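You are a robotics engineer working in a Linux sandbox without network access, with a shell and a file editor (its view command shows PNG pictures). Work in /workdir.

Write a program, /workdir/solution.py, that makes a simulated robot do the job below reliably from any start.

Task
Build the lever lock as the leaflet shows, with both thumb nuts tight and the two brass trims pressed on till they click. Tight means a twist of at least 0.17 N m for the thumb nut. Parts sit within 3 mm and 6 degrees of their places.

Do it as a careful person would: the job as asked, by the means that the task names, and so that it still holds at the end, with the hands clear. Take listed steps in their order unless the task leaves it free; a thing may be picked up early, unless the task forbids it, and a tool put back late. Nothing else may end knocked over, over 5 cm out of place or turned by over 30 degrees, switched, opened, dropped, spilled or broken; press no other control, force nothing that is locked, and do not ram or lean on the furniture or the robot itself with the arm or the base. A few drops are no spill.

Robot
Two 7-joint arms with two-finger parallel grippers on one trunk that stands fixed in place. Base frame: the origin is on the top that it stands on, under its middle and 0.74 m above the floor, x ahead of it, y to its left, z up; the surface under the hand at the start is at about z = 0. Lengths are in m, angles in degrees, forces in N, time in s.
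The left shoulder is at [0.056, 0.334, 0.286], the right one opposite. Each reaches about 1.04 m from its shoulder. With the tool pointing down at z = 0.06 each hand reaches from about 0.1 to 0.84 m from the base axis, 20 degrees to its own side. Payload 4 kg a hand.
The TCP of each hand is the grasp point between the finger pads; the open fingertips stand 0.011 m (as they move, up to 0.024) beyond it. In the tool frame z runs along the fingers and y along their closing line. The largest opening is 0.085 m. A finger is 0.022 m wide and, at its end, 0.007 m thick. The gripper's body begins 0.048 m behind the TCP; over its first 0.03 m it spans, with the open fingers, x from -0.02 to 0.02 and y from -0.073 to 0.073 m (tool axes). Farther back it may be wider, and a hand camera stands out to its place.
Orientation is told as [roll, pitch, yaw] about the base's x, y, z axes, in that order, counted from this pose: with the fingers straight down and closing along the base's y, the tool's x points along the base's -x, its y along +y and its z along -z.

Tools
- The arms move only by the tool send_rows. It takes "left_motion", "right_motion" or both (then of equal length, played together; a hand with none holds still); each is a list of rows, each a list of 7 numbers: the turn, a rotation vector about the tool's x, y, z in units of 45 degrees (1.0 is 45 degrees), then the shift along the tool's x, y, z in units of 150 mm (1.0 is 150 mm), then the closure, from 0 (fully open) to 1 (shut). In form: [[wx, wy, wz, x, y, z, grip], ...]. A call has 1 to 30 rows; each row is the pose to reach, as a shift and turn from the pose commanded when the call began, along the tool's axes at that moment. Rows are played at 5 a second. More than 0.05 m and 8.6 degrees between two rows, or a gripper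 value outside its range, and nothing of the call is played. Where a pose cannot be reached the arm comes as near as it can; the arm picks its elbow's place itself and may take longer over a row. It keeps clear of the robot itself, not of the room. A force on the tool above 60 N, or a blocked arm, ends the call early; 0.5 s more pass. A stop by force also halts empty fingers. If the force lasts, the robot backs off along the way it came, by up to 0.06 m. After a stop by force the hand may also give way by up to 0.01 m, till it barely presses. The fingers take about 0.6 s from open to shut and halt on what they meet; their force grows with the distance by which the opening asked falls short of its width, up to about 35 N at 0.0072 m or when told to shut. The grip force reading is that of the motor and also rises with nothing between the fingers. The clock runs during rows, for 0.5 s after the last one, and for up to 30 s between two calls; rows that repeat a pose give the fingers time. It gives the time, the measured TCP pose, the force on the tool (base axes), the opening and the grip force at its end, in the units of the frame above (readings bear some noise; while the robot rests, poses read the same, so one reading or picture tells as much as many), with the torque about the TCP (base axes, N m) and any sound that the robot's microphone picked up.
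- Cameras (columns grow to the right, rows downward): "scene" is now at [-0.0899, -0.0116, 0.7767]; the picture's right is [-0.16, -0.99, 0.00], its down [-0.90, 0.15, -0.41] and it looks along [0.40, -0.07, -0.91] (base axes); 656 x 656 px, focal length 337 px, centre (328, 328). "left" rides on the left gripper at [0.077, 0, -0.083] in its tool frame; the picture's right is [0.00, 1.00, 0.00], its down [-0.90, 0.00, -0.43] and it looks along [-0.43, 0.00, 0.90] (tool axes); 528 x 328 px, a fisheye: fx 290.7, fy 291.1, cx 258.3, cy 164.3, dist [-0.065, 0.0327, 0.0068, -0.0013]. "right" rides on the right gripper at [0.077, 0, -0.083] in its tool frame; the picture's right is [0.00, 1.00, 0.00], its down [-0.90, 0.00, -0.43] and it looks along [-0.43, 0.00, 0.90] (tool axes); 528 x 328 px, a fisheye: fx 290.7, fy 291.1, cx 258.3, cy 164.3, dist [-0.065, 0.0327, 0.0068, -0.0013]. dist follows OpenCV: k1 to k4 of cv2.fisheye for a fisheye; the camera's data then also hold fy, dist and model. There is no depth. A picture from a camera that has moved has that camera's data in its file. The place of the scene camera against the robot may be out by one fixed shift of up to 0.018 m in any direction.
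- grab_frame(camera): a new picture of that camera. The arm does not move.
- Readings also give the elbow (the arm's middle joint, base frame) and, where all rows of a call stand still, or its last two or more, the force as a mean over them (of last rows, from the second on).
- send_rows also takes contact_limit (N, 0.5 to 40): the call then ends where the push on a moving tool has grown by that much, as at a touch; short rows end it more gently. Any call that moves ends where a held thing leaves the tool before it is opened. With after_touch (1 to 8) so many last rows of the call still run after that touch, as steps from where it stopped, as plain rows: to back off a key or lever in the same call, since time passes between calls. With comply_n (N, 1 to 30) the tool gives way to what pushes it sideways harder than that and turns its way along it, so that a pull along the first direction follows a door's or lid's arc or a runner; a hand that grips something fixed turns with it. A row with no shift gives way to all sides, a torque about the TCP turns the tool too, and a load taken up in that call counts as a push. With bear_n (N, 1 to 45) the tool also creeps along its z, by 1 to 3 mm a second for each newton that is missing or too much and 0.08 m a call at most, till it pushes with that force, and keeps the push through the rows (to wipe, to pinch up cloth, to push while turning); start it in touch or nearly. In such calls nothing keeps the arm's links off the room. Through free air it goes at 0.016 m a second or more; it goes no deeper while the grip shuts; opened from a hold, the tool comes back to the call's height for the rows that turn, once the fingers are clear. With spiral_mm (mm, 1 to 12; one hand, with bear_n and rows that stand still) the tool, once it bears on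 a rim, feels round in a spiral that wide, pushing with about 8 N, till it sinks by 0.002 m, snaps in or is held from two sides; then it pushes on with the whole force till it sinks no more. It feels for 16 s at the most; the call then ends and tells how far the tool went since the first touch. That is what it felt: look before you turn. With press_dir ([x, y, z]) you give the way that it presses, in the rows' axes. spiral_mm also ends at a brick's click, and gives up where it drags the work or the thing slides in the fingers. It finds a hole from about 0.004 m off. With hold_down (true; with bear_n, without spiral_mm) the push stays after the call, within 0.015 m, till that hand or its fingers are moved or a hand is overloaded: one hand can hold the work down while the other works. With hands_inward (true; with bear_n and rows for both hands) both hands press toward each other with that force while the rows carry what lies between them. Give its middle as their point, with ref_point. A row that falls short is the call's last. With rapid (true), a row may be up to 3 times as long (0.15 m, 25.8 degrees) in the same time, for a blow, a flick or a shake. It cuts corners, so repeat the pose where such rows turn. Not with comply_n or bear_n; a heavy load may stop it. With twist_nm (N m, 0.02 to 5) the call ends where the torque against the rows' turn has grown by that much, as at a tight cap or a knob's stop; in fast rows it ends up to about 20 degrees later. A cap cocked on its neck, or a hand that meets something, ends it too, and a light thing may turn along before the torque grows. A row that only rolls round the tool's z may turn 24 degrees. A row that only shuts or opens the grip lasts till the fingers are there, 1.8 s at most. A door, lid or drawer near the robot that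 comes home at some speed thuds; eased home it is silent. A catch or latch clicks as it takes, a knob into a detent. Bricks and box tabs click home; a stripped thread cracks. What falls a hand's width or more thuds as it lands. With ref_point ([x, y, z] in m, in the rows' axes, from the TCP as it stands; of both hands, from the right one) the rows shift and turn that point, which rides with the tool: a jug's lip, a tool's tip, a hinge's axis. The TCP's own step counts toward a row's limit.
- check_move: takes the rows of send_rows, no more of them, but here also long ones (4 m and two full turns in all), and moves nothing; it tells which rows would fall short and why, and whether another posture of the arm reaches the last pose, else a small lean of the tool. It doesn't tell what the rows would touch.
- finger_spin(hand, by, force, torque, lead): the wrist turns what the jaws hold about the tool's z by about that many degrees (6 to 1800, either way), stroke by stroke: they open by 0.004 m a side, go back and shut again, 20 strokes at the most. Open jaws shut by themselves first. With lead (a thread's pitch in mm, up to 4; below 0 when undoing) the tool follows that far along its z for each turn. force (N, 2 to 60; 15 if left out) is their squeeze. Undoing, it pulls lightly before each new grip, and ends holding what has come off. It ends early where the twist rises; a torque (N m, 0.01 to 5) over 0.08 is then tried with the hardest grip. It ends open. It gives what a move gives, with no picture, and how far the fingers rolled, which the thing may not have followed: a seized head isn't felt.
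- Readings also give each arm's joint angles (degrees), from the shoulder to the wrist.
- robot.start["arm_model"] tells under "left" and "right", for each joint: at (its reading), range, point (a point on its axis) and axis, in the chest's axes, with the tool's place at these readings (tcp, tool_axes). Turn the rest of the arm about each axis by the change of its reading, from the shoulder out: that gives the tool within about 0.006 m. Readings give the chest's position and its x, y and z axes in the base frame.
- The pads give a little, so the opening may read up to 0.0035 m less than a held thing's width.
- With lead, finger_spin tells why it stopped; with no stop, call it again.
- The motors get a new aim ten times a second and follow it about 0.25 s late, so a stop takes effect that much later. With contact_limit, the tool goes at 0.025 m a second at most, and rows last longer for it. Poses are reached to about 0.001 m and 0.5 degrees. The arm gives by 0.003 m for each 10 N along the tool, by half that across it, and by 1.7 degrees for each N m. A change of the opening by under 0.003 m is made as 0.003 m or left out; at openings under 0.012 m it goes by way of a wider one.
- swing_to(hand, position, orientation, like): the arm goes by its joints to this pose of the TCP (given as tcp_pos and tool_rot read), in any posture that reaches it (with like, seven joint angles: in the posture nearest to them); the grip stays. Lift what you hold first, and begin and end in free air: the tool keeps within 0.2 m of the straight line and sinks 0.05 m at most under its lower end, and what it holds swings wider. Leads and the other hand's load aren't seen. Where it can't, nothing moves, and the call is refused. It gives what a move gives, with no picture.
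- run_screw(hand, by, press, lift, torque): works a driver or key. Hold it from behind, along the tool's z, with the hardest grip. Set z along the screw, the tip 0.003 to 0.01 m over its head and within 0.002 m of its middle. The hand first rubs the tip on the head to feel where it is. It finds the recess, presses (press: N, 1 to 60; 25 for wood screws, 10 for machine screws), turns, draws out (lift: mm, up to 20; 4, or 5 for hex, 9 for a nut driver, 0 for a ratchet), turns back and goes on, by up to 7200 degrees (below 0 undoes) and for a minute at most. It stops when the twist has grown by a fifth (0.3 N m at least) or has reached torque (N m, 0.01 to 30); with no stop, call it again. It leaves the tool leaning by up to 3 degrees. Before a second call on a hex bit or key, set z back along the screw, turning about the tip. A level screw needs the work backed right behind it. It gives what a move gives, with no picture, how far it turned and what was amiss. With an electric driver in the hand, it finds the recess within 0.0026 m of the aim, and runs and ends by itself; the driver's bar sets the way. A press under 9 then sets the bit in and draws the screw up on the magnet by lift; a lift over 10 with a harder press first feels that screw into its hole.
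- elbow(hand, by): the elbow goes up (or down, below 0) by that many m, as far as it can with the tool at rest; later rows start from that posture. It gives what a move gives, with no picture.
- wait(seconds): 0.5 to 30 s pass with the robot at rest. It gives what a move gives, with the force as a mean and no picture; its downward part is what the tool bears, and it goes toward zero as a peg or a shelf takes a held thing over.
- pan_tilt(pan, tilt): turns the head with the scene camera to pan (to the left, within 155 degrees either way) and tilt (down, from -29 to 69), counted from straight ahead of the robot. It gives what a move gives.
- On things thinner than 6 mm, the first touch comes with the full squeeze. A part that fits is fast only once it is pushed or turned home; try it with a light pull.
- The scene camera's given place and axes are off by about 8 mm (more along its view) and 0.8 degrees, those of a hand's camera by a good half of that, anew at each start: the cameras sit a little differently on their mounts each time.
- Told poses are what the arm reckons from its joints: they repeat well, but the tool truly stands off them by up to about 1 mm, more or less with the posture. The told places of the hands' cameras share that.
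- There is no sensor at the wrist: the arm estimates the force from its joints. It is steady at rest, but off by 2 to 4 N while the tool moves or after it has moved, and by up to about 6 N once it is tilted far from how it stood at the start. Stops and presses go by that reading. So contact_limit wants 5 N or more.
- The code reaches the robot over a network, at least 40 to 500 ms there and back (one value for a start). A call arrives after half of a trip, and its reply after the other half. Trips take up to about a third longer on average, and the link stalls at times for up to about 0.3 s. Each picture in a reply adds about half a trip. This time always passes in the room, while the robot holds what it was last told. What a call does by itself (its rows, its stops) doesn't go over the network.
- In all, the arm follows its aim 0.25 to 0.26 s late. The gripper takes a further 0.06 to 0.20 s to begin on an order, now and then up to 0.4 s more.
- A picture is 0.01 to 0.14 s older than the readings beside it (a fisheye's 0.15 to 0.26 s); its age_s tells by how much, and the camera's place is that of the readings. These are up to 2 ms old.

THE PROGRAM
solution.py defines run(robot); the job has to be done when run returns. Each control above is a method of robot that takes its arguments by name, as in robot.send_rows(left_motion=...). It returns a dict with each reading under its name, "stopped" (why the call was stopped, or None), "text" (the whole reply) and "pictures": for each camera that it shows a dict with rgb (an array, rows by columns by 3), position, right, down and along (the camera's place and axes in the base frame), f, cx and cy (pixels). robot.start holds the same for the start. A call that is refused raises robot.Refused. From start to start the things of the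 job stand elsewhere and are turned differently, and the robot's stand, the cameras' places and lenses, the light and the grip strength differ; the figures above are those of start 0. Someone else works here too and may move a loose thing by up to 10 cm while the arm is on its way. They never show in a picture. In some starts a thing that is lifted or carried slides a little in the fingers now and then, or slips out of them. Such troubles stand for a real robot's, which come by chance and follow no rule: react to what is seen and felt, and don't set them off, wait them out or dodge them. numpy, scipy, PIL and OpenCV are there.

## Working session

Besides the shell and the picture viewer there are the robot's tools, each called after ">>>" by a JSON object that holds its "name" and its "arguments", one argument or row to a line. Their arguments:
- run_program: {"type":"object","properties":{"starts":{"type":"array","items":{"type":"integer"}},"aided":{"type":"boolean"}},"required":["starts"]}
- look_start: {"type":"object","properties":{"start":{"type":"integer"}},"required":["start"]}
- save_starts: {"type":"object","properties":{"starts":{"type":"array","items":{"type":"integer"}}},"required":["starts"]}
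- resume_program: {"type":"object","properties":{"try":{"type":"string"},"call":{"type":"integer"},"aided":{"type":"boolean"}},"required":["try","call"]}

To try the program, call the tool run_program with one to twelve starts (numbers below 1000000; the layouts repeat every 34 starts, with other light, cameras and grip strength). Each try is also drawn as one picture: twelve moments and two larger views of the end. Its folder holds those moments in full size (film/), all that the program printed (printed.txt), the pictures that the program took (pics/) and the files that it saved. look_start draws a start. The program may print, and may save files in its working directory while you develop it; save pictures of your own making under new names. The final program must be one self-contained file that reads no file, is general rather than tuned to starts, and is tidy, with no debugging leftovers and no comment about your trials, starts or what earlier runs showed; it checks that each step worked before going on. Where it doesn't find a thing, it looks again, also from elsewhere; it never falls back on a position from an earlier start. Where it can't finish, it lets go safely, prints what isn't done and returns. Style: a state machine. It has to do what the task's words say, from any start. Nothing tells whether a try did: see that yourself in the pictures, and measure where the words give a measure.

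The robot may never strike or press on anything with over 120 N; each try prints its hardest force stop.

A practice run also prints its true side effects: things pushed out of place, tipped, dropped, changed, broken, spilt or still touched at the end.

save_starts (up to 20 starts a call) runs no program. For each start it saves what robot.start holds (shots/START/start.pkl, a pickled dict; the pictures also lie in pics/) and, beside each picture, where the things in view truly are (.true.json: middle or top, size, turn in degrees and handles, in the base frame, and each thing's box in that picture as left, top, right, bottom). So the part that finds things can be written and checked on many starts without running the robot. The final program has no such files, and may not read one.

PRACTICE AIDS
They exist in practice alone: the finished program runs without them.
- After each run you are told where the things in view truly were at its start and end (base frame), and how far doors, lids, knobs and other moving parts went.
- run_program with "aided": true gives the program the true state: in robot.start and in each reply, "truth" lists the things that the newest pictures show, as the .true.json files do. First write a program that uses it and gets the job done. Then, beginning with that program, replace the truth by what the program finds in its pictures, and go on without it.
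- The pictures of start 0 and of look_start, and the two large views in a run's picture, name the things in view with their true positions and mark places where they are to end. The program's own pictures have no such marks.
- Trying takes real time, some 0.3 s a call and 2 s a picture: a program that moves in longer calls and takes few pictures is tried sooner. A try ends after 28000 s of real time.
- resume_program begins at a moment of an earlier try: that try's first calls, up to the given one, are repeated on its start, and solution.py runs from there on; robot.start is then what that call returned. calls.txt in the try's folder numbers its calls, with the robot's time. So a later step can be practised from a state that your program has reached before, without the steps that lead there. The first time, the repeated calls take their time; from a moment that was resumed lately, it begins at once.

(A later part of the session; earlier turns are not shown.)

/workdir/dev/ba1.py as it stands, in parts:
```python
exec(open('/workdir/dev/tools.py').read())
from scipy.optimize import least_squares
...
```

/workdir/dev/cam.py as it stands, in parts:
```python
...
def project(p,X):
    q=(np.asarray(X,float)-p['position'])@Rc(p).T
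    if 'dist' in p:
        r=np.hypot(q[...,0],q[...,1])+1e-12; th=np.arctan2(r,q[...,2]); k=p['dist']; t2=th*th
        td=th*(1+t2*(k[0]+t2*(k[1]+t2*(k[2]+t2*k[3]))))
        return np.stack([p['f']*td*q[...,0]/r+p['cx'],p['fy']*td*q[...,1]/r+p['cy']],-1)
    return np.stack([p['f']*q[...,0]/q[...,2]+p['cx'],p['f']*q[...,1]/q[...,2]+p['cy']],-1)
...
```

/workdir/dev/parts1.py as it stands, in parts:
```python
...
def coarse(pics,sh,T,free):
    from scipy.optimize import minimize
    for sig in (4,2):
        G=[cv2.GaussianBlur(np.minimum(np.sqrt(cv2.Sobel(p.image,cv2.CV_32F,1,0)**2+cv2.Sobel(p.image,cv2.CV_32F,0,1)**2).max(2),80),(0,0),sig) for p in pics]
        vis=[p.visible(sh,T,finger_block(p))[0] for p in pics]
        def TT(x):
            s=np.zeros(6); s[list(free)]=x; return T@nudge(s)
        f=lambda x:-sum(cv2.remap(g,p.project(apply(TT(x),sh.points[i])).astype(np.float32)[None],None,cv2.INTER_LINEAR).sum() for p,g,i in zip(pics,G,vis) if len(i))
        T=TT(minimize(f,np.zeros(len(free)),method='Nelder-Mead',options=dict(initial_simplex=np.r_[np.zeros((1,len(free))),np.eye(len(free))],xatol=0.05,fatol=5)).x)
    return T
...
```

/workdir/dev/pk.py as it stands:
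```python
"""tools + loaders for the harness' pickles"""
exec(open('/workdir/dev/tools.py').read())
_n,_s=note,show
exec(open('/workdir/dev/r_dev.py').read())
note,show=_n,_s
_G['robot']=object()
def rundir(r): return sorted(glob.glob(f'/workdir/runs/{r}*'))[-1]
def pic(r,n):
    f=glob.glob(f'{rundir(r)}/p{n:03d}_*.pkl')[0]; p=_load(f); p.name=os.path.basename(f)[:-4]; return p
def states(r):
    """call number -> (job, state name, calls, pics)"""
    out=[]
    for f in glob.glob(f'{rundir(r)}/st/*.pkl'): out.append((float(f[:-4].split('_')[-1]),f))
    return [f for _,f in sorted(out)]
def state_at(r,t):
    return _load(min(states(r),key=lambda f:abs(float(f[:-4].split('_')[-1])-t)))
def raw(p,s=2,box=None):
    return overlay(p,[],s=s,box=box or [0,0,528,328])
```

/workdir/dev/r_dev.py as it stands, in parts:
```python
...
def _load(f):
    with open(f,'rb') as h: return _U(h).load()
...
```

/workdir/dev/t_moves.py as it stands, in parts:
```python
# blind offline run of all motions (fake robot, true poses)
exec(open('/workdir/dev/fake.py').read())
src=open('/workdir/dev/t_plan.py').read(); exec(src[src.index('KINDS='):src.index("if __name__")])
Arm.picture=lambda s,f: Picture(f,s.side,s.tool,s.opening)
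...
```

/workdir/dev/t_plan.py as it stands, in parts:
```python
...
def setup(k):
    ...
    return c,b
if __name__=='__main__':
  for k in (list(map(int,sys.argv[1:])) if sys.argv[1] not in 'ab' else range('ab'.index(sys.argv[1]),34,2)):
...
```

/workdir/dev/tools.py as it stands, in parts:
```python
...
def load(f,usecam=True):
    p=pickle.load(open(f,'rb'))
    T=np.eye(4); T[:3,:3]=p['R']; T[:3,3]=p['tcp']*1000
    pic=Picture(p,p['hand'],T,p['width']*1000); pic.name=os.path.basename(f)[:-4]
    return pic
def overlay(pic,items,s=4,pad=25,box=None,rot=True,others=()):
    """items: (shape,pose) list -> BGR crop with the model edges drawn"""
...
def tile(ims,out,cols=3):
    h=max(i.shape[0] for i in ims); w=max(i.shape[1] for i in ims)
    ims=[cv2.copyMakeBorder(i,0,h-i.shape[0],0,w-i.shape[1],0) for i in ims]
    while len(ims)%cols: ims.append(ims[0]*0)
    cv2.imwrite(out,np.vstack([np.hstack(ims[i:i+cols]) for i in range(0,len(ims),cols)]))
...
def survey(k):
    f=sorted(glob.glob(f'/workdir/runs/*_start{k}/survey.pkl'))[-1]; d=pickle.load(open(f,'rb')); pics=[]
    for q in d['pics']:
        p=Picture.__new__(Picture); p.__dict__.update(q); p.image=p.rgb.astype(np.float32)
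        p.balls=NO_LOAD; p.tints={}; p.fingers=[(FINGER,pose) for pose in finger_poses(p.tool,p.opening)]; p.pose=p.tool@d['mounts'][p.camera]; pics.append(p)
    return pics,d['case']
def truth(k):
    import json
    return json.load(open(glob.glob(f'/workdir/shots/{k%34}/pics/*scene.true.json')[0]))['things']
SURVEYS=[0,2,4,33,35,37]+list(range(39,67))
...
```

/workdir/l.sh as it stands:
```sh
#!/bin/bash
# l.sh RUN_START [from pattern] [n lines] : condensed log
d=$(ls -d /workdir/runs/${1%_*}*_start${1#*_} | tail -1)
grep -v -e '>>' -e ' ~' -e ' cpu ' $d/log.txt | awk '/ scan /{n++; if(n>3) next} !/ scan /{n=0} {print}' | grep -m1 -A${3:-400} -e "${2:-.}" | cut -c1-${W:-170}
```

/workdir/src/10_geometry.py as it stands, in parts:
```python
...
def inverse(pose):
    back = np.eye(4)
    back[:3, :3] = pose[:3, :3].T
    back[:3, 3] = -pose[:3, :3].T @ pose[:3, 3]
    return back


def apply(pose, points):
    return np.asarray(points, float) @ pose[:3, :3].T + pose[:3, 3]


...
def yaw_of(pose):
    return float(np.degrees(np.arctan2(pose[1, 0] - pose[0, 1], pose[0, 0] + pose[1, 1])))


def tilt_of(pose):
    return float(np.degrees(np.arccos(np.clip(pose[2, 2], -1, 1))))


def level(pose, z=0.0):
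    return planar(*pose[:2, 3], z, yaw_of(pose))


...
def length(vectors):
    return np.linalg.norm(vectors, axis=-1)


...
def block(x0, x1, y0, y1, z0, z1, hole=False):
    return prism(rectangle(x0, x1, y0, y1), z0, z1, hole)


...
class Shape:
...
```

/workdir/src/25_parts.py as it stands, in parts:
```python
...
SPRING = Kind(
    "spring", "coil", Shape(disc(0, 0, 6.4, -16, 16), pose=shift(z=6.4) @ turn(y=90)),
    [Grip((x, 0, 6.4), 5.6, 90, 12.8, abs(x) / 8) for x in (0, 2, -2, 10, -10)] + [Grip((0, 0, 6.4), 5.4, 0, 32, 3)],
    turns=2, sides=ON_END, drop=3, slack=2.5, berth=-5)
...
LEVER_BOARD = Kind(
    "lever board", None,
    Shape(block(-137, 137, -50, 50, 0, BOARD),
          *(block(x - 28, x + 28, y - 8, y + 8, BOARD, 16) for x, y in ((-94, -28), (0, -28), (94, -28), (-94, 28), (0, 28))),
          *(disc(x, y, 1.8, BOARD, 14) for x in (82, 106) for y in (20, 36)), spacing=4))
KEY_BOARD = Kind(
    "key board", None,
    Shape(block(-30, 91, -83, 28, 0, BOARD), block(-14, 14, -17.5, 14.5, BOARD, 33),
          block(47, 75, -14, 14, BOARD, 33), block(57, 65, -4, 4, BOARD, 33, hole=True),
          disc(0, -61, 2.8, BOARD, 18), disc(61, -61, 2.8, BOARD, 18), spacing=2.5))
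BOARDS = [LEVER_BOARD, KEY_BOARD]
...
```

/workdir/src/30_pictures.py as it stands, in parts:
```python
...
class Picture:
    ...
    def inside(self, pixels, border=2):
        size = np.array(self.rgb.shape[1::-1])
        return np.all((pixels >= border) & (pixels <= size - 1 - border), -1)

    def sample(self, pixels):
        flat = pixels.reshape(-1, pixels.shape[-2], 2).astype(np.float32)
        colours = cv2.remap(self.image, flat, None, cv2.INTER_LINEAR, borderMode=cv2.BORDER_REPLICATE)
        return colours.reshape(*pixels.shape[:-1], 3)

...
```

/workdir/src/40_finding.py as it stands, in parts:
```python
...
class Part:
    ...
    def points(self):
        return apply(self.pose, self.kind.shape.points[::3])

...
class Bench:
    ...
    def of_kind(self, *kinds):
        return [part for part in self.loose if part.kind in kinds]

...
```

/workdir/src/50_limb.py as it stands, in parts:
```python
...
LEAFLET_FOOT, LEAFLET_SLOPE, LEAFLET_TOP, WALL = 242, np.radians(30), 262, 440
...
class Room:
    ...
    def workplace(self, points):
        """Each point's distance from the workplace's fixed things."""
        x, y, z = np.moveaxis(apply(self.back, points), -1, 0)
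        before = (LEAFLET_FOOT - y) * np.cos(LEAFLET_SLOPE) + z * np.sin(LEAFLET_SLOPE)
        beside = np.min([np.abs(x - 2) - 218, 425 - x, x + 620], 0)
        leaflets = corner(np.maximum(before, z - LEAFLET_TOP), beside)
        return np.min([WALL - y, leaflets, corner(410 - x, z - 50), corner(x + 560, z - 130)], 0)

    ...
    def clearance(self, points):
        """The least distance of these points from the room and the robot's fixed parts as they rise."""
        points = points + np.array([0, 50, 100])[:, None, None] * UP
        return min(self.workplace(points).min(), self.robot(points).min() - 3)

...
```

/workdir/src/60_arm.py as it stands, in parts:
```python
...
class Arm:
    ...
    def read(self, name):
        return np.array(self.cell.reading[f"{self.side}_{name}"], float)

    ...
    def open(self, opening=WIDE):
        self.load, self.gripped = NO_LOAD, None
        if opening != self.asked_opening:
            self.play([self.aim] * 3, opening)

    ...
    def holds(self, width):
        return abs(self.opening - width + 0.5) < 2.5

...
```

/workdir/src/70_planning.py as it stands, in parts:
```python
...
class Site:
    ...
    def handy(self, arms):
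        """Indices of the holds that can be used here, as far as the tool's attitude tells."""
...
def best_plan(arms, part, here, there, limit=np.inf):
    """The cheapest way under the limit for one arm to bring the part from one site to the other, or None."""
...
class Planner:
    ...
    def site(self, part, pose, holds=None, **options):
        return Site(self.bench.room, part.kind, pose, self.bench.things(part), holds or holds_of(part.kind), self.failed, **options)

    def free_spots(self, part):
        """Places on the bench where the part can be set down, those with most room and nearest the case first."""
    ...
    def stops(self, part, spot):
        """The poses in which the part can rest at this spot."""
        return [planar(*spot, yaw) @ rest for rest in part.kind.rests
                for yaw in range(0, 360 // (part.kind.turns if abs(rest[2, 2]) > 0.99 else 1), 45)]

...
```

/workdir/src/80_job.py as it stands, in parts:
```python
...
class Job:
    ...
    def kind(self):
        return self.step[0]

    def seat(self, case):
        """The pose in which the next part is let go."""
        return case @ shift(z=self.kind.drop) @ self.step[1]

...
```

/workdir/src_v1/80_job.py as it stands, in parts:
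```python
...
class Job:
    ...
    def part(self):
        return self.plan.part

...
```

```bash
cd /workdir && export OMP_NUM_THREADS=1 && W=200 ./l.sh 033_401 "case" 40; cat > /tmp/th.py <<'E'
exec(open('/workdir/dev/pk.py').read())
import cProfile,pstats
job,name,c,n=_load('runs/033_start401/st/0.5430_0.3228_113.5.pkl'); print(name)
b=job.bench; P=job.planner; arms=job.cell.arms; part=b.of_kind(SPRING)[0]; goal=job.seat(b.case)
print(b.case[:2,3],yaw_of(b.case),'spring',part.middle,apply(inverse(b.case),part.middle),yaw_of(part.pose),tilt_of(part.pose))
for o in b.loose: 
    if o is not part: 
        d=cdist(o.points[:,:2],part.points[:,:2]).min()
        if d<60: print(o.kind.name,o.middle,d,o.worth)
print(b.room.clearance(part.points))
t=time.time(); there=P.site(part,goal,seat=True); here=P.site(part,part.pose); print(time.time()-t, len(here.holds.costs), np.isfinite(here.floors).sum(), np.isfinite(there.floors).sum())
t=time.time(); print(best_plan(arms,part,here,there), time.time()-t)
t=time.time(); puts=there.handy(arms); print(len(puts),time.time()-t)
t=time.time(); takes=here.handy(arms); print(len(takes),time.time()-t)
H=here.holds
def desc(h): T=H.tools[h]; return '(w%.0f %.0f%s)'%(H.widths[h],180-tilt_of(T),np.round(T[:2,2],1))
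print(collections.Counter(map(desc,puts))); print(collections.Counter(map(desc,takes)))
pr=cProfile.Profile(); pr.enable()
t=time.time()
for spot in P.free_spots(part)[:3]:
    for stop in P.stops(part,spot):
        second=best_plan(arms,part,P.site(part,stop,among=puts),there); first=best_plan(arms,part,here,P.site(part,stop,among=takes))
        print(spot,round(yaw_of(stop)),second and round(second.cost,1),first and round(first.cost,1),round(time.time()-t,1))
pr.disable(); pstats.Stats(pr).sort_stats('cumtime').print_stats(18)
E
python /tmp/th.py
```

```text
2 18s case [291.77 -110.31 -0.27] -90.13 0.81
4 36s scan 621 212 ['key board', 'spring', 'sleeve', 'clear plate', 'round trim', 'key', 'knob']
6 48s scan 409 136 ['sleeve', 'round trim']
8 59s scan 273 94 ['sleeve', 'round trim']
12 74s plan spring right 9.71 False 10.00 10.00 2.46 0.95 32.00 0.00
15 114s close look 0.56 [0.99 -3.43 0.00] [0.00 -0.00 0.25] 0
choose
[ 291.77 -110.31] -90.13130479000537 spring [ 534.71 -266.43    6.4 ] [155.56 243.29   6.4 ] 91.58391984971523 0.0
key [ 470.43 -315.01   43.9 ] 52.203361053220824 0.8567340244986408
key board [ 441.65 -345.51   16.5 ] 31.453886756446547 0.7478321627824139
lever board [ 446.77 -114.32    8.  ] 28.01862109571539 0.6773344858021804
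-4.718431007746308
0.08290958404541016 5640 892 1078
None 3.5535166263580322
955 0.16586828231811523
0 3.4480140209198
Counter({'(w13 10[0.2 0. ])': 81, '(w13 10[-0.2  0. ])': 81, '(w13 0[ 0. -0.])': 80, '(w13 5[-0.1 -0. ])': 80, '(w13 5[0.1 0. ])': 80, '(w13 15[0.3 0. ])': 79, '(w13 15[-0.3 -0. ])': 79, '(w13 20[-0.3 -0. ])': 68, '(w13 20[ 0.3 -0. ])': 68, '(w13 28[-0.5 -0. ])': 51, '(w13 28[ 0.5 -0. ])': 51, '(w13 36[-0.6  0. ])': 42, '(w13 36[ 0.6 -0. ])': 42, '(w13 44[-0.7 -0. ])': 37, '(w13 44[0.7 0. ])': 36})
Counter()
[ 161.52 -220.01    0.  ] 0 9.0 None 1.8
[ 161.52 -220.01    0.  ] 45 9.2 None 3.8
[ 161.52 -220.01    0.  ] 90 8.8 None 5.8
[ 161.52 -220.01    0.  ] 135 8.9 None 7.4
[192.14  49.92   0.  ] 0 7.7 None 9.9
[192.14  49.92   0.  ] 45 7.7 None 12.7
[192.14  49.92   0.  ] 90 7.6 None 15.6
[192.14  49.92   0.  ] 135 7.6 None 18.5
[312.21  79.64   0.  ] 0 7.6 None 21.0
[312.21  79.64   0.  ] 45 7.6 None 23.5
[312.21  79.64   0.  ] 90 7.6 None 26.2
[312.21  79.64   0.  ] 135 7.5 None 28.8
         32455549 function calls (32455513 primitive calls) in 28.787 seconds

   Ordered by: cumulative time
   List reduced from 249 to 18 due to restriction <18>

   ncalls  tottime  percall  cumtime  percall filename:lineno(function)
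       24    0.021    0.001   28.573    1.191 /workdir/src/70_planning.py:180(best_plan)
    16580    0.154    0.000   28.551    0.002 /workdir/src/70_planning.py:153(stand)
     9028    0.007    0.000   21.797    0.002 /workdir/src/70_planning.py:167(<genexpr>)
     5004    0.002    0.000   21.796    0.004 {built-in method builtins.next}
     4165    0.043    0.000   21.789    0.005 /workdir/src/70_planning.py:141(reached)
     4043    0.038    0.000   21.127    0.005 /workdir/src/50_limb.py:189(stance)
    13497    0.620    0.000   10.936    0.001 /workdir/src/50_limb.py:88(solve)
    10055    0.010    0.000    8.957    0.001 {built-in method builtins.all}
    17568    0.024    0.000    6.844    0.000 /workdir/src/50_limb.py:201(<genexpr>)
    53354    2.326    0.000    6.510    0.000 /workdir/src/50_limb.py:56(frames)
    22521    0.547    0.000    4.598    0.000 /workdir/src/50_limb.py:76(sketch)
     5004    0.136    0.000    4.583    0.001 /workdir/src/70_planning.py:126(_fingers)
    18383    0.340    0.000    4.517    0.000 /workdir/src/50_limb.py:156(robot)
   183830    0.790    0.000    3.854    0.000 /workdir/src/50_limb.py:136(corner)
    12863    0.061    0.000    3.830    0.000 /workdir/src/50_limb.py:183(gap)
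   445588    0.767    0.000    3.680    0.000 /workdir/src/10_geometry.py:30(turn)
     5519    0.076    0.000    3.194    0.001 /workdir/src/50_limb.py:164(clearance)
   110298    0.566    0.000    3.136    0.000 /workdir/src/50_limb.py:161(<genexpr>)
```

```bash
cd /workdir && export OMP_NUM_THREADS=1 && ls runs/033_start401; for k in 027_start197 028_start231 026_start129 029_start299; do [ -f runs/$k/log.txt ] && W=200 ./l.sh ${k/start/} "plan spring" 8; done; cat > /tmp/ti.py <<'E'
exec(open('/workdir/dev/pk.py').read())
for t in truth(27):
    if 'spring' in str(t): print(t)
job,name,c,n=_load('runs/033_start401/st/0.5430_0.3228_113.5.pkl'); b=job.bench; part=b.of_kind(SPRING)[0]
foot=Shape(block(-216,220,LEAFLET_FOOT,LEAFLET_FOOT+0.1,0,0.1),spacing=3)
ims=[]
for n in (2,5):
    p=pic('033_start401',n); ims.append(overlay(p,[(SPRING.shape,part.pose),(foot,b.case)],s=2,box=[0,0,528,328]))
tile(ims,'v/m.png',1)
E
python /tmp/ti.py
```

```text
aims.txt
log.txt
p001_find_case.pkl
p002_survey.pkl
p003_survey.pkl
p004_survey.pkl
p005_survey.pkl
p006_survey.pkl
p007_approach.pkl
printed.txt
solution.py
st
text.txt
21 96s plan spring right 7.53 True 0.00 0.00 0.19 6.14 12.80 0.00
26 117s close look 0.60 [0.84 1.15 -0.00] [0.00 0.00 9.29] 0
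29 123s down [-0.24 -0.04 -0.20] 18.80 19.20
30 124s closed 12.80 12.80 [-0.90 -0.50 0.90]
46 144s held [0.69 0.36 0.36 0.35]
46 144s align 0.72 [-0.63 -0.55 0.41] held 0.69 [-0.14 -0.14 -0.03] [0.01 -0.16 0.09]
49 152s insert [-0.10 0.43 -0.27] [-0.30 -0.20 4.90]
55 159s sits 1.19 [-0.63 0.29 -0.22] [0.00 0.12 0.09]
55 159s plan latch bolt left 3.15 True 0.00 0.00 0.17 1.68 8.00 0.00
{'name': 'latch spring', 'centre': [0.543, -0.367, 0.007], 'size': [0.032, 0.013, 0.013], 'yaw': 111.0, 'tilt': 0, 'foot_top_z': [0.0, 0.013]}
```

View /workdir/v/m.png

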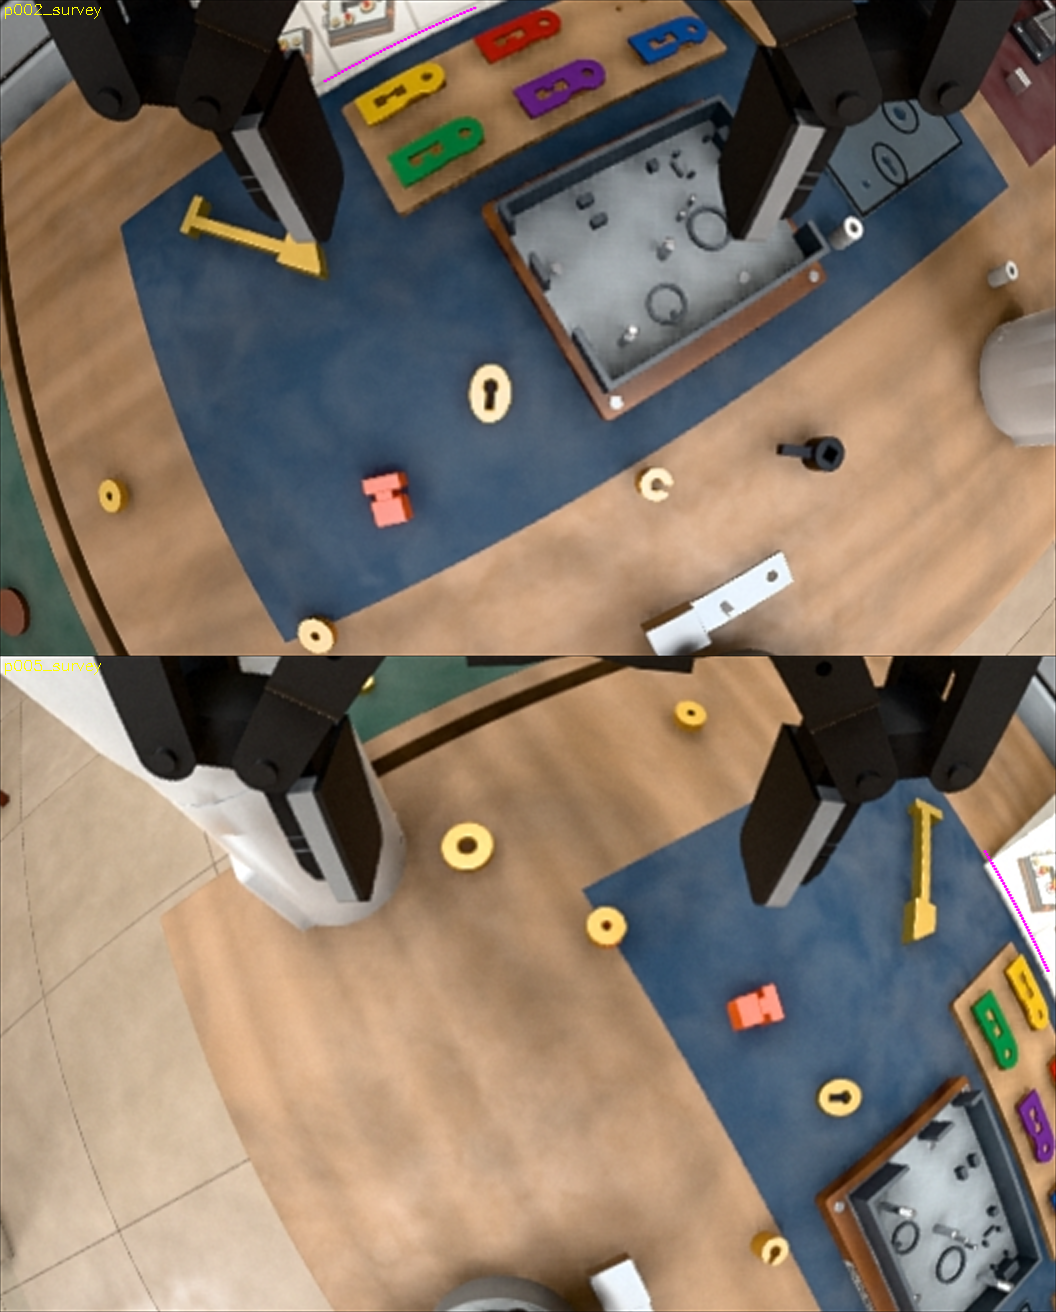

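```bash
cd /workdir && export OMP_NUM_THREADS=1 && sed -i 's/for n in (2,5)/for n in (3,7)/' /tmp/ti.py && python /tmp/ti.py; python - <<'E'
import json,glob
for k in range(34):
    f=glob.glob(f'/workdir/shots/{k}/pics/*scene.true.json')[0]
    for t in json.load(open(f))['things']:
        if k in (27,) : print(t['name'],t.get('centre'),t.get('yaw'))
E
```

```text
{'name': 'latch spring', 'centre': [0.543, -0.367, 0.007], 'size': [0.032, 0.013, 0.013], 'yaw': 111.0, 'tilt': 0, 'foot_top_z': [0.0, 0.013]}
latch bolt [0.437, 0.115, 0.009] 43.0
latch spring [0.543, -0.367, 0.007] 111.0
latch follower [0.135, -0.125, 0.011] -64.0
snib slide [0.241, 0.107, 0.01] -15.0
dead bolt [0.079, -0.03, 0.012] -95.0
red lever plate [0.475, -0.114, 0.018] -89.0
blue lever plate [0.422, -0.209, 0.018] -89.0
yellow lever plate [0.473, -0.02, 0.018] -89.0
green lever plate [0.417, -0.021, 0.018] -89.0
purple lever plate [0.419, -0.115, 0.018] -89.0
key barrel [0.174, -0.03, 0.011] -54.0
spacer sleeve [0.138, -0.361, 0.013] 0.0
spacer sleeve [0.237, -0.232, 0.013] 10.0
clear lock plate [0.301, -0.339, 0.009] -89.0
spindle knob [0.464, -0.438, 0.034] -52.0
lever key [0.471, -0.315, 0.044] -90.0
```

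View /workdir/v/m.png

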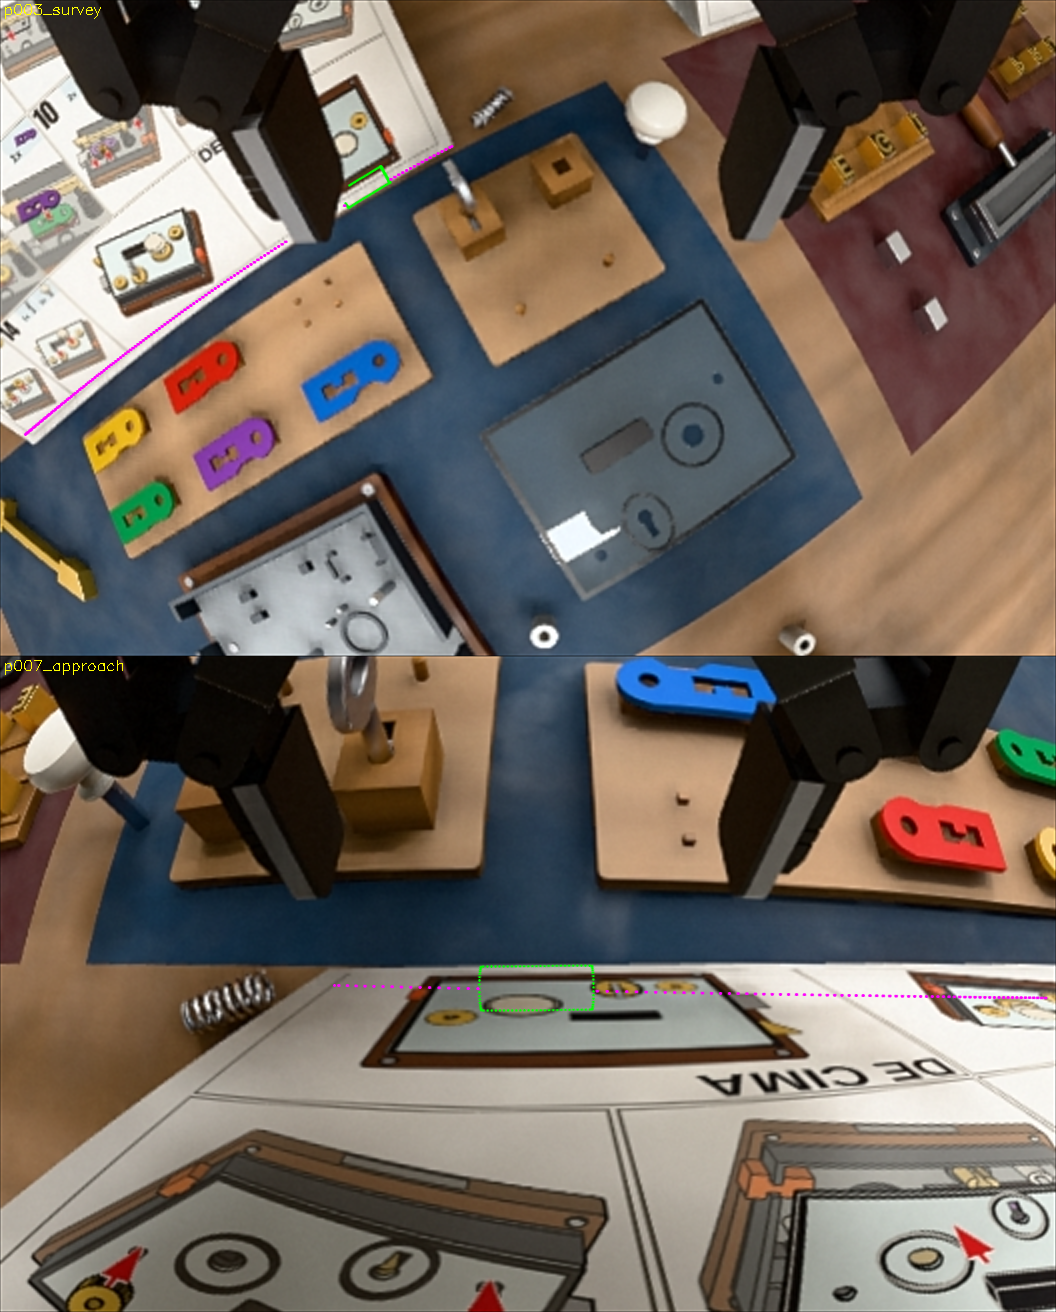

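```bash
cd /workdir && export OMP_NUM_THREADS=1 && cat > /tmp/tj.py <<'E'
exec(open('/workdir/dev/pk.py').read())
for R in ['033_start401','033_start399','033_start393','033_start394','033_start400','033_start377','033_start379']:
    job=_load(states(R)[1])[0]; case=job.bench.case
    P=[pic(R,n) for n in range(1,8)]
    def tex(p,foot,slope):
        x,s=np.meshgrid(np.arange(-200,200,1.5),np.arange(5,290,1.5))
        pts=apply(case,np.dstack([x,foot+s*np.sin(np.radians(slope)),s*np.cos(np.radians(slope))]))
        px=p.project(pts); g=p.sample(px).mean(2)
        ok=p.inside(px,3)&(cv2.erode((cv2.dilate(g,np.ones((9,9)))>150).astype(np.uint8),np.ones((5,5)))>0)
        g=cv2.GaussianBlur(g,(0,0),1)-cv2.GaussianBlur(g,(0,0),5); return g*ok,ok
    area=[tex(p,236,30)[1] for p in P]
    i,j=max(itertools.combinations(range(len(P)),2),key=lambda ij:(area[ij[0]]&area[ij[1]]).sum()*min(1,length(P[ij[0]].eye-P[ij[1]].eye)/150))
    res=[]
    for foot in np.arange(224,250,1.5):
        for slope in np.arange(26,38,1):
            (a,m),(b,n)=tex(P[i],foot,slope),tex(P[j],foot,slope); k=m&n
            res.append((np.corrcoef(a[k],b[k])[0,1] if k.sum()>500 else 0,foot,slope,k.sum()))
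    print(R,i,j,[np.round(r,2) for r in sorted(res)[-2:]],flush=True)
E
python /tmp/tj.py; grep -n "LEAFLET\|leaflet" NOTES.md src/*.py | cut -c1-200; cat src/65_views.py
```

```text
033_start401 2 3 [array([    0.58,   224.  ,    31.  , 10440.  ]), array([    0.58,   225.5 ,    30.  , 10496.  ])]
033_start399 1 6 [array([   0.86,  234.5 ,   30.  , 4669.  ]), array([   0.87,  233.  ,   31.  , 4759.  ])]
033_start393 0 3 [array([   0.88,  240.5 ,   30.  , 8909.  ]), array([   0.89,  239.  ,   31.  , 8969.  ])]
NOTES.md:13:Room fixed rel. to case: bench back edge/wall v~450, leaflet foot v~235 (u -210..215), 2nd leaflet from u=430, maroon mat u>385 (things from 415), green mat u<-525, bench front edge v=-380
src/25_parts.py:175:# The leaflet: the parts in their order, with their places in the case's axes
src/40_finding.py:22:    """How bright the picture is where the leaflet stands behind a case in this pose, from 0 to 1."""
src/40_finding.py:24:    pixels = picture.project(apply(case, np.dstack([x, LEAFLET_FOOT + z * np.tan(LEAFLET_SLOPE), z])))
src/50_limb.py:111:LEAFLET_FOOT, LEAFLET_SLOPE, LEAFLET_TOP, WALL = 242, np.radians(30), 262, 440
src/50_limb.py:142:    """What stands round the case (wall, leaflets, the neighbours' kits) and the robot's fixed parts."""
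src/50_limb.py:151:        before = (LEAFLET_FOOT - y) * np.cos(LEAFLET_SLOPE) + z * np.sin(LEAFLET_SLOPE)
src/50_limb.py:153:        leaflets = corner(np.maximum(before, z - LEAFLET_TOP), beside)
src/50_limb.py:154:        return np.min([WALL - y, leaflets, corner(410 - x, z - 50), corner(x + 560, z - 130)], 0)
src/65_views.py:22:        """Which of those are hidden neither by the robot nor by a leaflet or the screens."""


# ----------------------------------------------------------------------------------------------
# Choosing views of the bench
# ----------------------------------------------------------------------------------------------

class Lookout:
    def __init__(self, cell):
        self.cell, self.clear, self.sight, self.screens = cell, {}, None, ()
        for arm in cell.arms:
            lens = arm.lens
            hidden = np.max([lens.silhouette(*finger) for finger in lens.fingers], 0)
            self.clear[arm] = cv2.erode(1 - hidden, np.ones((25, 25), np.uint8), borderValue=0).astype(bool)

    def framed(self, arm, tool, spots):
        """Which spots lie near enough, well inside the picture and beside the fingers."""
        local, clear = apply(inverse(tool @ arm.mount), spots), self.clear[arm]
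        pixels = np.clip(arm.lens.pixels(local).astype(int), 0, np.array(clear.shape[::-1]) - 1)
        return clear[pixels[:, 1], pixels[:, 0]] & (length(local) < self.sight)

    def shown(self, arm, tool, joints, spots):
        """Which of those are hidden neither by the robot nor by a leaflet or the screens."""
        shown = self.framed(arm, tool, spots)
        balls = np.r_[arm_balls(arm.limb, joints)[:12], self.cell.other(arm).balls]
        eye = (tool @ arm.mount)[:3, 3]
        shown[shown] = self.cell.room.in_sight(eye, spots[shown], balls) & ~hidden_by(self.screens, spots[shown], eye)
        return shown

    def views(self, spots, height, avoid=()):
        """Arms and tool poses that show the most spots for the least travel, best first."""
        cells = np.unique(np.round((spots - spots.mean(0))[:, :2] / 90), axis=0) * 90 + spots.mean(0)[:2]
        options = []
        for arm, place, yaw, lean in itertools.product(self.cell.arms, cells, range(0, 360, 30), (-15, 10)):
            ahead = 77 - (height + 83) * np.tan(np.radians(15 + lean))
            tool = tool_at(apply(planar(*place, height, yaw), [ahead, 0, 0]), yaw, lean)
            joints = arm.limb.sketch(tool)
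            eye = (tool @ arm.mount)[:3, 3]
            if 22 < joints[3] < 142 and all(length(eye - other) > 70 for other in avoid):
                cost = 1 + np.abs(joints - arm.joints).max() / 120 + 0.2 * (lean > 0)
                options.append((-self.framed(arm, tool, spots).sum() / cost, len(options), cost, arm, tool))
        heapq.heapify(options)
        while options and options[0][0] < 0:
            _, index, cost, arm, tool = heapq.heappop(options)
            if cost is None:
                yield arm, tool
                continue
            path = self.cell.room.stance(arm.limb, [tool], roomy=True)
            if path:
                crowded = ball_gap(arm_balls(arm.limb, path[0]), self.cell.other(arm).balls) < 35
                count = (self.framed(arm, tool, spots) if crowded else self.shown(arm, tool, path[0], spots)).sum()
                heapq.heappush(options, (-count / (cost + crowded), index, None, arm, tool))

    def look(self, spots, height, avoid=(), sight=450, screens=()):
        """Takes the best picture of the spots from within `sight` of them; gives it with the spots that it shows."""
        self.sight, self.screens = sight, screens
        for arm, tool in itertools.islice(self.views(spots, height, avoid), 12):
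            try:
                self.cell.travel(arm, [tool], roomy=True)
            except NoWay:
                continue
            arm.open()
            return arm.look(), self.shown(arm, arm.tool, arm.joints, spots)
        raise NoWay("no camera gets a view of that place")Traceback (most recent call last):
  File "/tmp/tj.py", line 3, in <module>
    job=_load(states(R)[1])[0]; case=job.bench.case
              ~~~~~~~~~^^^
IndexError: list index out of range
```

```bash
cd /workdir && export OMP_NUM_THREADS=1 && cat > /tmp/tj.py <<'E'
exec(open('/workdir/dev/tools.py').read())
from scipy.optimize import minimize
for k in SURVEYS['ab'.index(sys.argv[1])::2]:
    P,case=survey(k); case=level(case)
    x,s=np.meshgrid(np.arange(-200,200,2.),np.arange(5,290,2.))
    def tex(p,foot,slope,yaw=0):
        pts=apply(case,np.dstack([x,foot+s*np.sin(np.radians(slope))+x*np.radians(yaw),s*np.cos(np.radians(slope))]))
        px=p.project(pts); g=p.sample(px).mean(2)
        ok=p.inside(px,3)&(cv2.erode((cv2.dilate(g,np.ones((9,9)))>150).astype(np.uint8),np.ones((5,5)))>0)
        g=cv2.GaussianBlur(g,(0,0),1)-cv2.GaussianBlur(g,(0,0),5); return g*ok,ok
    area=[tex(p,236,30)[1] for p in P]
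    i,j=max(itertools.combinations(range(len(P)),2),key=lambda ij:(area[ij[0]]&area[ij[1]]).sum()*min(1,length(P[ij[0]].eye-P[ij[1]].eye)/150))
    def sc(v):
        (a,m),(b,n)=tex(P[i],*v),tex(P[j],*v); q=m&n
        return -np.corrcoef(a[q],b[q])[0,1] if q.sum()>300 else 0
    v=min(([f,30,y] for f in np.arange(205,265,3.) for y in (-4,-2,0,2,4)),key=sc)
    r=minimize(sc,v,method='Nelder-Mead',options=dict(initial_simplex=np.array(v)+np.r_[[[0,0,0]],np.diag([2,1,1])],maxfev=60))
    q=area[i]&area[j]
    print(k%34,case[:2,3].round(),'%.2f'%-r.fun,r.x.round(1),'x range',x[q].min() if q.any() else 0,x[q].max() if q.any() else 0,flush=True)
E
python /tmp/tj.py a > /tmp/a.txt & python /tmp/tj.py b > /tmp/b.txt; wait; sort -n /tmp/a.txt /tmp/b.txt
```

```text
0 [ 292. -111.] 0.86 [235.3  30.3   1.3] x range -200.0 198.0
1 [ 292. -111.] 0.81 [246.9  29.7  -0.1] x range -200.0 198.0
2 [242. 340.] 0.78 [237.2  30.4  -0.4] x range -200.0 192.0
3 [293. 389.] 0.84 [237.7  29.8   0.6] x range -200.0 188.0
4 [409.  -7.] 0.88 [243.2  30.    0.3] x range -128.0 198.0
5 [293. 289.] 0.76 [243.2  30.6   0.6] x range -200.0 198.0
6 [ 293. -110.] 0.83 [238.5  29.9  -0.4] x range -200.0 198.0
7 [293. 390.] 0.84 [241.3  30.2   0.6] x range -200.0 198.0
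8 [293. 289.] 0.82 [236.5  29.9   1.1] x range -200.0 198.0
9 [410.  -7.] 0.88 [243.1  30.2   0.7] x range -108.0 198.0
10 [410.  -7.] 0.83 [241.2  30.7   0.1] x range -90.0 198.0
11 [ 293. -110.] 0.92 [230.1  30.   -0.8] x range -200.0 184.0
12 [409.  -7.] 0.93 [244.   29.9   0. ] x range -82.0 198.0
13 [193.  90.] 0.89 [241.8  30.4   0.4] x range -174.0 198.0
14 [293. 289.] 0.73 [242.4  30.9   0. ] x range -200.0 164.0
15 [193.  89.] 0.90 [245.3  29.2  -0.3] x range -200.0 198.0
16 [243. 341.] 0.84 [240.5  30.2   0.4] x range -194.0 196.0
17 [294. 390.] 0.86 [234.2  30.3   0.6] x range -192.0 198.0
18 [ 293. -111.] 0.89 [246.8  29.9   0.8] x range -200.0 128.0
19 [293. 390.] 0.61 [234.3  32.1  -1.3] x range -200.0 198.0
20 [410.  -7.] 0.99 [243.2  29.7  -0. ] x range -144.0 198.0
21 [293. 390.] 0.80 [241.3  30.5   0.1] x range -200.0 198.0
22 [243. 340.] 0.78 [239.8  31.5   0. ] x range -200.0 198.0
23 [410.  -7.] 0.97 [238.1  30.2  -0.3] x range -152.0 198.0
24 [411.  -7.] 0.99 [242.7  29.8  -0.4] x range -126.0 198.0
25 [ 292. -111.] 0.83 [233.   30.6  -0.2] x range -200.0 198.0
26 [293. 390.] 0.70 [243.3  30.7   0.3] x range -200.0 198.0
27 [ 293. -110.] 0.84 [224.   31.    2.1] x range -200.0 184.0
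28 [412.  -5.] 0.88 [240.8  30.    0. ] x range -104.0 198.0
29 [294. 390.] 0.77 [245.3  30.1  -0. ] x range -200.0 198.0
30 [191.  90.] 0.84 [247.7  29.5   0.4] x range -200.0 198.0
31 [244. 340.] 0.79 [226.   30.1   1.9] x range -200.0 198.0
32 [409.  -7.] 0.89 [241.4  30.6  -0.4] x range -186.0 198.0
33 [410.  -6.] 0.91 [241.6  29.9   0.1] x range -194.0 198.0
```

```bash
cd /workdir && export OMP_NUM_THREADS=1 && cat dev/t_plan.py dev/t_moves.py; cat > /tmp/tk.py <<'E'
exec(open('/workdir/dev/fake.py').read())
src=open('/workdir/dev/t_plan.py').read(); exec(src[src.index('KINDS='):src.index("if __name__")])
foot={int(l.split()[0]):np.array(l.split('[')[2].split(']')[0].split(),float) for l in open('/tmp/a.txt').readlines()+open('/tmp/b.txt').readlines()}
for k in range(34):
    _,b=setup(k); B=inverse(b.case)@b.of_kind(LEVER_BOARD)[0].pose; Kb=inverse(b.case)@b.of_kind(KEY_BOARD)[0].pose
    near=[(p.kind.name,round(b.room.workplace(p.points).min())) for p in b.loose if b.room.workplace(p.points).min()<30 and p.kind not in BOARDS]
    print(k,foot[k][[0,2]],B[:2,3].round(),round(yaw_of(B),1),Kb[:2,3].round(),near)
E
python /tmp/tk.py
```

```text
exec(open('/workdir/dev/tools.py').read())
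KINDS={K.name:K for K in [s[0] for s in STEPS]+BOARDS}
class A: pass
def setup(k):
    d=pickle.load(open(f'/workdir/dev/bench/{k}.pkl','rb')); C=d['case']; b=Bench(C,room_of(k,C))
    b.loose=[Part(KINDS[n],T,w) for n,T,w,_ in d['loose']]
    for K,T,t in true_poses(k):
        if K in (SPRING,BARREL,KEY) or (K is KNOB and t<5) or K in LEVERS:
            T=shift(z=-apply(T,K.shape.points)[:,2].min())@T if apply(T,K.shape.points)[:,2].min()<2 else T
            b.loose=[p for p in b.loose if p.kind is not K]+[Part(K,T)]
    s=pickle.load(open(f'/workdir/shots/{k}/start.pkl','rb')); c=A(); c.arms=[]
    for h in ('left','right'):
        a=A(); a.side=h; a.limb=Limb(s['arm_model'][h],np.array(s['chest position'])); c.arms.append(a)
    return c,b
if __name__=='__main__':
  for k in (list(map(int,sys.argv[1:])) if sys.argv[1] not in 'ab' else range('ab'.index(sys.argv[1]),34,2)):
    c,b=setup(k); P=Planner(b); out=[]; t0=time.time()
    for K,G in STEPS:
        parts=b.of_kind(K)
        if parts:
            p=parts[0]; txt=''; t1=time.time()
            for _ in range(3):
                pl=P.plan(c.arms,parts,b.case@shift(z=K.drop)@G)
                if pl is None: txt+='NONE'; break
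                txt+='%s%.0f/%.0f'%(pl.arm.side[0],pl.cost,180-tilt_of(pl.put.tool))
                p=pl.part
                if pl.final: break
                txt+='>'; p.pose=pl.put.pose
            if time.time()-t1>8: txt+='(%.0fs)'%(time.time()-t1)
            if 'NONE' in txt or 's' in txt or '>' in txt or pl.cost>5 or len(sys.argv)<3 and sys.argv[1] not in 'ab': out.append(K.name.replace(' lever','')+':'+txt)
            b.loose.remove(p)
        b.fitted.append((K,G))
    print(k,'%.0fs'%(time.time()-t0),*out,flush=True)
# blind offline run of all motions (fake robot, true poses)
exec(open('/workdir/dev/fake.py').read())
src=open('/workdir/dev/t_plan.py').read(); exec(src[src.index('KINDS='):src.index("if __name__")])
Arm.picture=lambda s,f: Picture(f,s.side,s.tool,s.opening)
class F(Fake):
    def grab_frame(s,camera): return s.r
_c=Cell.call
def call(self,name,**k):
    r=dict(getattr(self.robot,name)(**k)); r.setdefault('text',''); r['stopped']=None; self.reading=r; return r
Cell.call=call
LOG=[]
def note(*a): LOG.append(' '.join(map(str,a)))
def blind(k,rng,looks=True):
    _,b=setup(k); rob=F(k); cell=Cell(rob); cell.room=b.room; job=Job.__new__(Job); job.cell=cell; job.bench=b; job.planner=Planner(b)
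    job.lookout=Lookout(cell); job.tries=collections.Counter(); job.lost=None; out=[]; t0=time.time(); hops=[]
    for K,G in STEPS:
        parts=b.of_kind(K)
        try:
          for _ in range(3 if parts else 0):
            LOG.clear(); st='look'
            if looks:
                sp=b.spots(); c=sp[rng.integers(len(sp))]
                try: job.lookout.look(sp[length(sp-c)<130],rng.choice([130,190,240]),sight=400)
                except NoWay as e: out.append(f'look {apply(inverse(b.case),c).round()} {e}')
            job.choose(); pl=job.plan; arm=job.arm; st='approach'
            hover,op=job.hover(pl.take.tool,45,pl.take.opening)
            cell.travel(arm,[raised(hover),hover,pl.take.tool]); arm.move(pl.take.tool,step=25)
            arm.load=load_of(K,pl.held); arm.move(shift(z=20)@arm.aim); st='carry'; n=len(rob.log)
            job.carry(); hops.append(len(rob.log)-n)
            if 'high carry' in LOG: out.append(f'{K.name}: high')
            arm.move(pl.put.tool,step=25); arm.load=NO_LOAD; arm.move(shift(z=45)@arm.aim)
            pl.part.pose=pl.put.pose
            if pl.final: break
        except (Trouble,Stuck) as e:
            out.append(f'{K.name}: {st} {e}')
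            for a in cell.arms: a.load=NO_LOAD
        if parts: b.loose.remove(job.part if job.part in b.loose else parts[0])
        b.fitted.append((K,G))
    print(k,'%.0fs'%(time.time()-t0),'hops',np.mean(hops).round(1),max(hops),'|',' | '.join(out),flush=True)
if __name__=='__main__':
  for k in (list(map(int,sys.argv[1:])) if sys.argv[1] not in 'ab' else range('ab'.index(sys.argv[1]),34,2)):
    blind(k,np.random.default_rng(k))
0 [235.3   1.3] [  0. 161.] 0.0 [188. 158.] []
1 [246.9  -0.1] [  0. 158.] -3.1 [205. 176.] [('sleeve', 15)]
2 [237.2  -0.4] [  6. 146.] 0.8 [196. 165.] [('spring', 14), ('knob', 13)]
3 [237.7   0.6] [ 16. 154.] -6.5 [207. 129.] []
4 [243.2   0.3] [-10. 163.] -0.3 [221. 171.] []
5 [243.2   0.6] [-30. 158.] -7.3 [215. 192.] [('clear plate', 20)]
6 [238.5  -0.4] [ -1. 164.] -4.5 [205. 178.] [('knob', 23)]
7 [241.3   0.6] [  5. 150.] 3.1 [196. 181.] [('spring', 20)]
8 [236.5   1.1] [ 11. 170.] -0.6 [216. 176.] []
9 [243.1   0.7] [-23. 156.] -1.2 [178. 182.] [('spring', 13)]
10 [241.2   0.1] [ -7. 161.] 0.7 [231. 183.] []
11 [230.1  -0.8] [ -7. 147.] 2.5 [183. 176.] [('spring', 10)]
12 [244.   0.] [-24. 156.] 10.1 [188. 169.] [('round trim', 21)]
13 [241.8   0.4] [-39. 162.] 0.4 [211. 170.] [('knob', 23)]
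14 [242.4   0. ] [ -4. 167.] -4.4 [261. 130.] [('latch bolt', 16)]
15 [245.3  -0.3] [-66. 173.] -2.0 [149. 175.] [('yellow lever', 30)]
16 [240.5   0.4] [ -3. 154.] 2.0 [206. 178.] []
17 [234.2   0.6] [ -4. 170.] 0.3 [268. 179.] []
18 [246.8   0.8] [  2. 157.] -3.9 [218. 177.] [('spring', 19)]
19 [234.3  -1.3] [-18. 157.] 4.6 [248. 181.] [('clear plate', 29)]
20 [243.2  -0. ] [-30. 159.] -8.2 [197. 164.] [('spring', 6), ('knob', 16)]
21 [241.3   0.1] [ 10. 163.] -1.2 [215. 168.] [('spring', 20), ('knob', 29)]
22 [239.8   0. ] [-27. 161.] -4.3 [207. 196.] []
23 [238.1  -0.3] [ -7. 176.] -0.3 [225. 189.] [('red lever', 30), ('yellow lever', 29)]
24 [242.7  -0.4] [ -3. 156.] -5.6 [205. 176.] [('spring', 23)]
25 [233.   -0.2] [-13. 157.] -2.9 [202. 172.] []
26 [243.3   0.3] [ -9. 177.] -1.7 [196. 183.] [('spring', 17), ('red lever', 29), ('yellow lever', 26)]
27 [224.    2.1] [  4. 155.] 1.4 [204. 176.] [('spring', 19)]
28 [240.8   0. ] [ 19. 171.] 4.8 [210. 181.] [('clear plate', 16)]
29 [245.3  -0. ] [-110.  167.] -1.4 [189. 170.] [('sleeve', 18)]Traceback (most recent call last):
  File "/tmp/tk.py", line 5, in <module>
    _,b=setup(k); B=inverse(b.case)@b.of_kind(LEVER_BOARD)[0].pose; Kb=inverse(b.case)@b.of_kind(KEY_BOARD)[0].pose
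                                    ~~~~~~~~~~~~~~~~~~~~~~^^^
IndexError: list index out of range
```

```bash
cd /workdir && export OMP_NUM_THREADS=1 && (python dev/t_plan.py a > /tmp/plan_old_a.txt & python dev/t_plan.py b > /tmp/plan_old_b.txt; wait; sort -n /tmp/plan_old_?.txt | cut -c1-330)
```

```text
Still running in the background as job /tmp/bash_jobs.1000/929605dd4993 (pid 5123).
```

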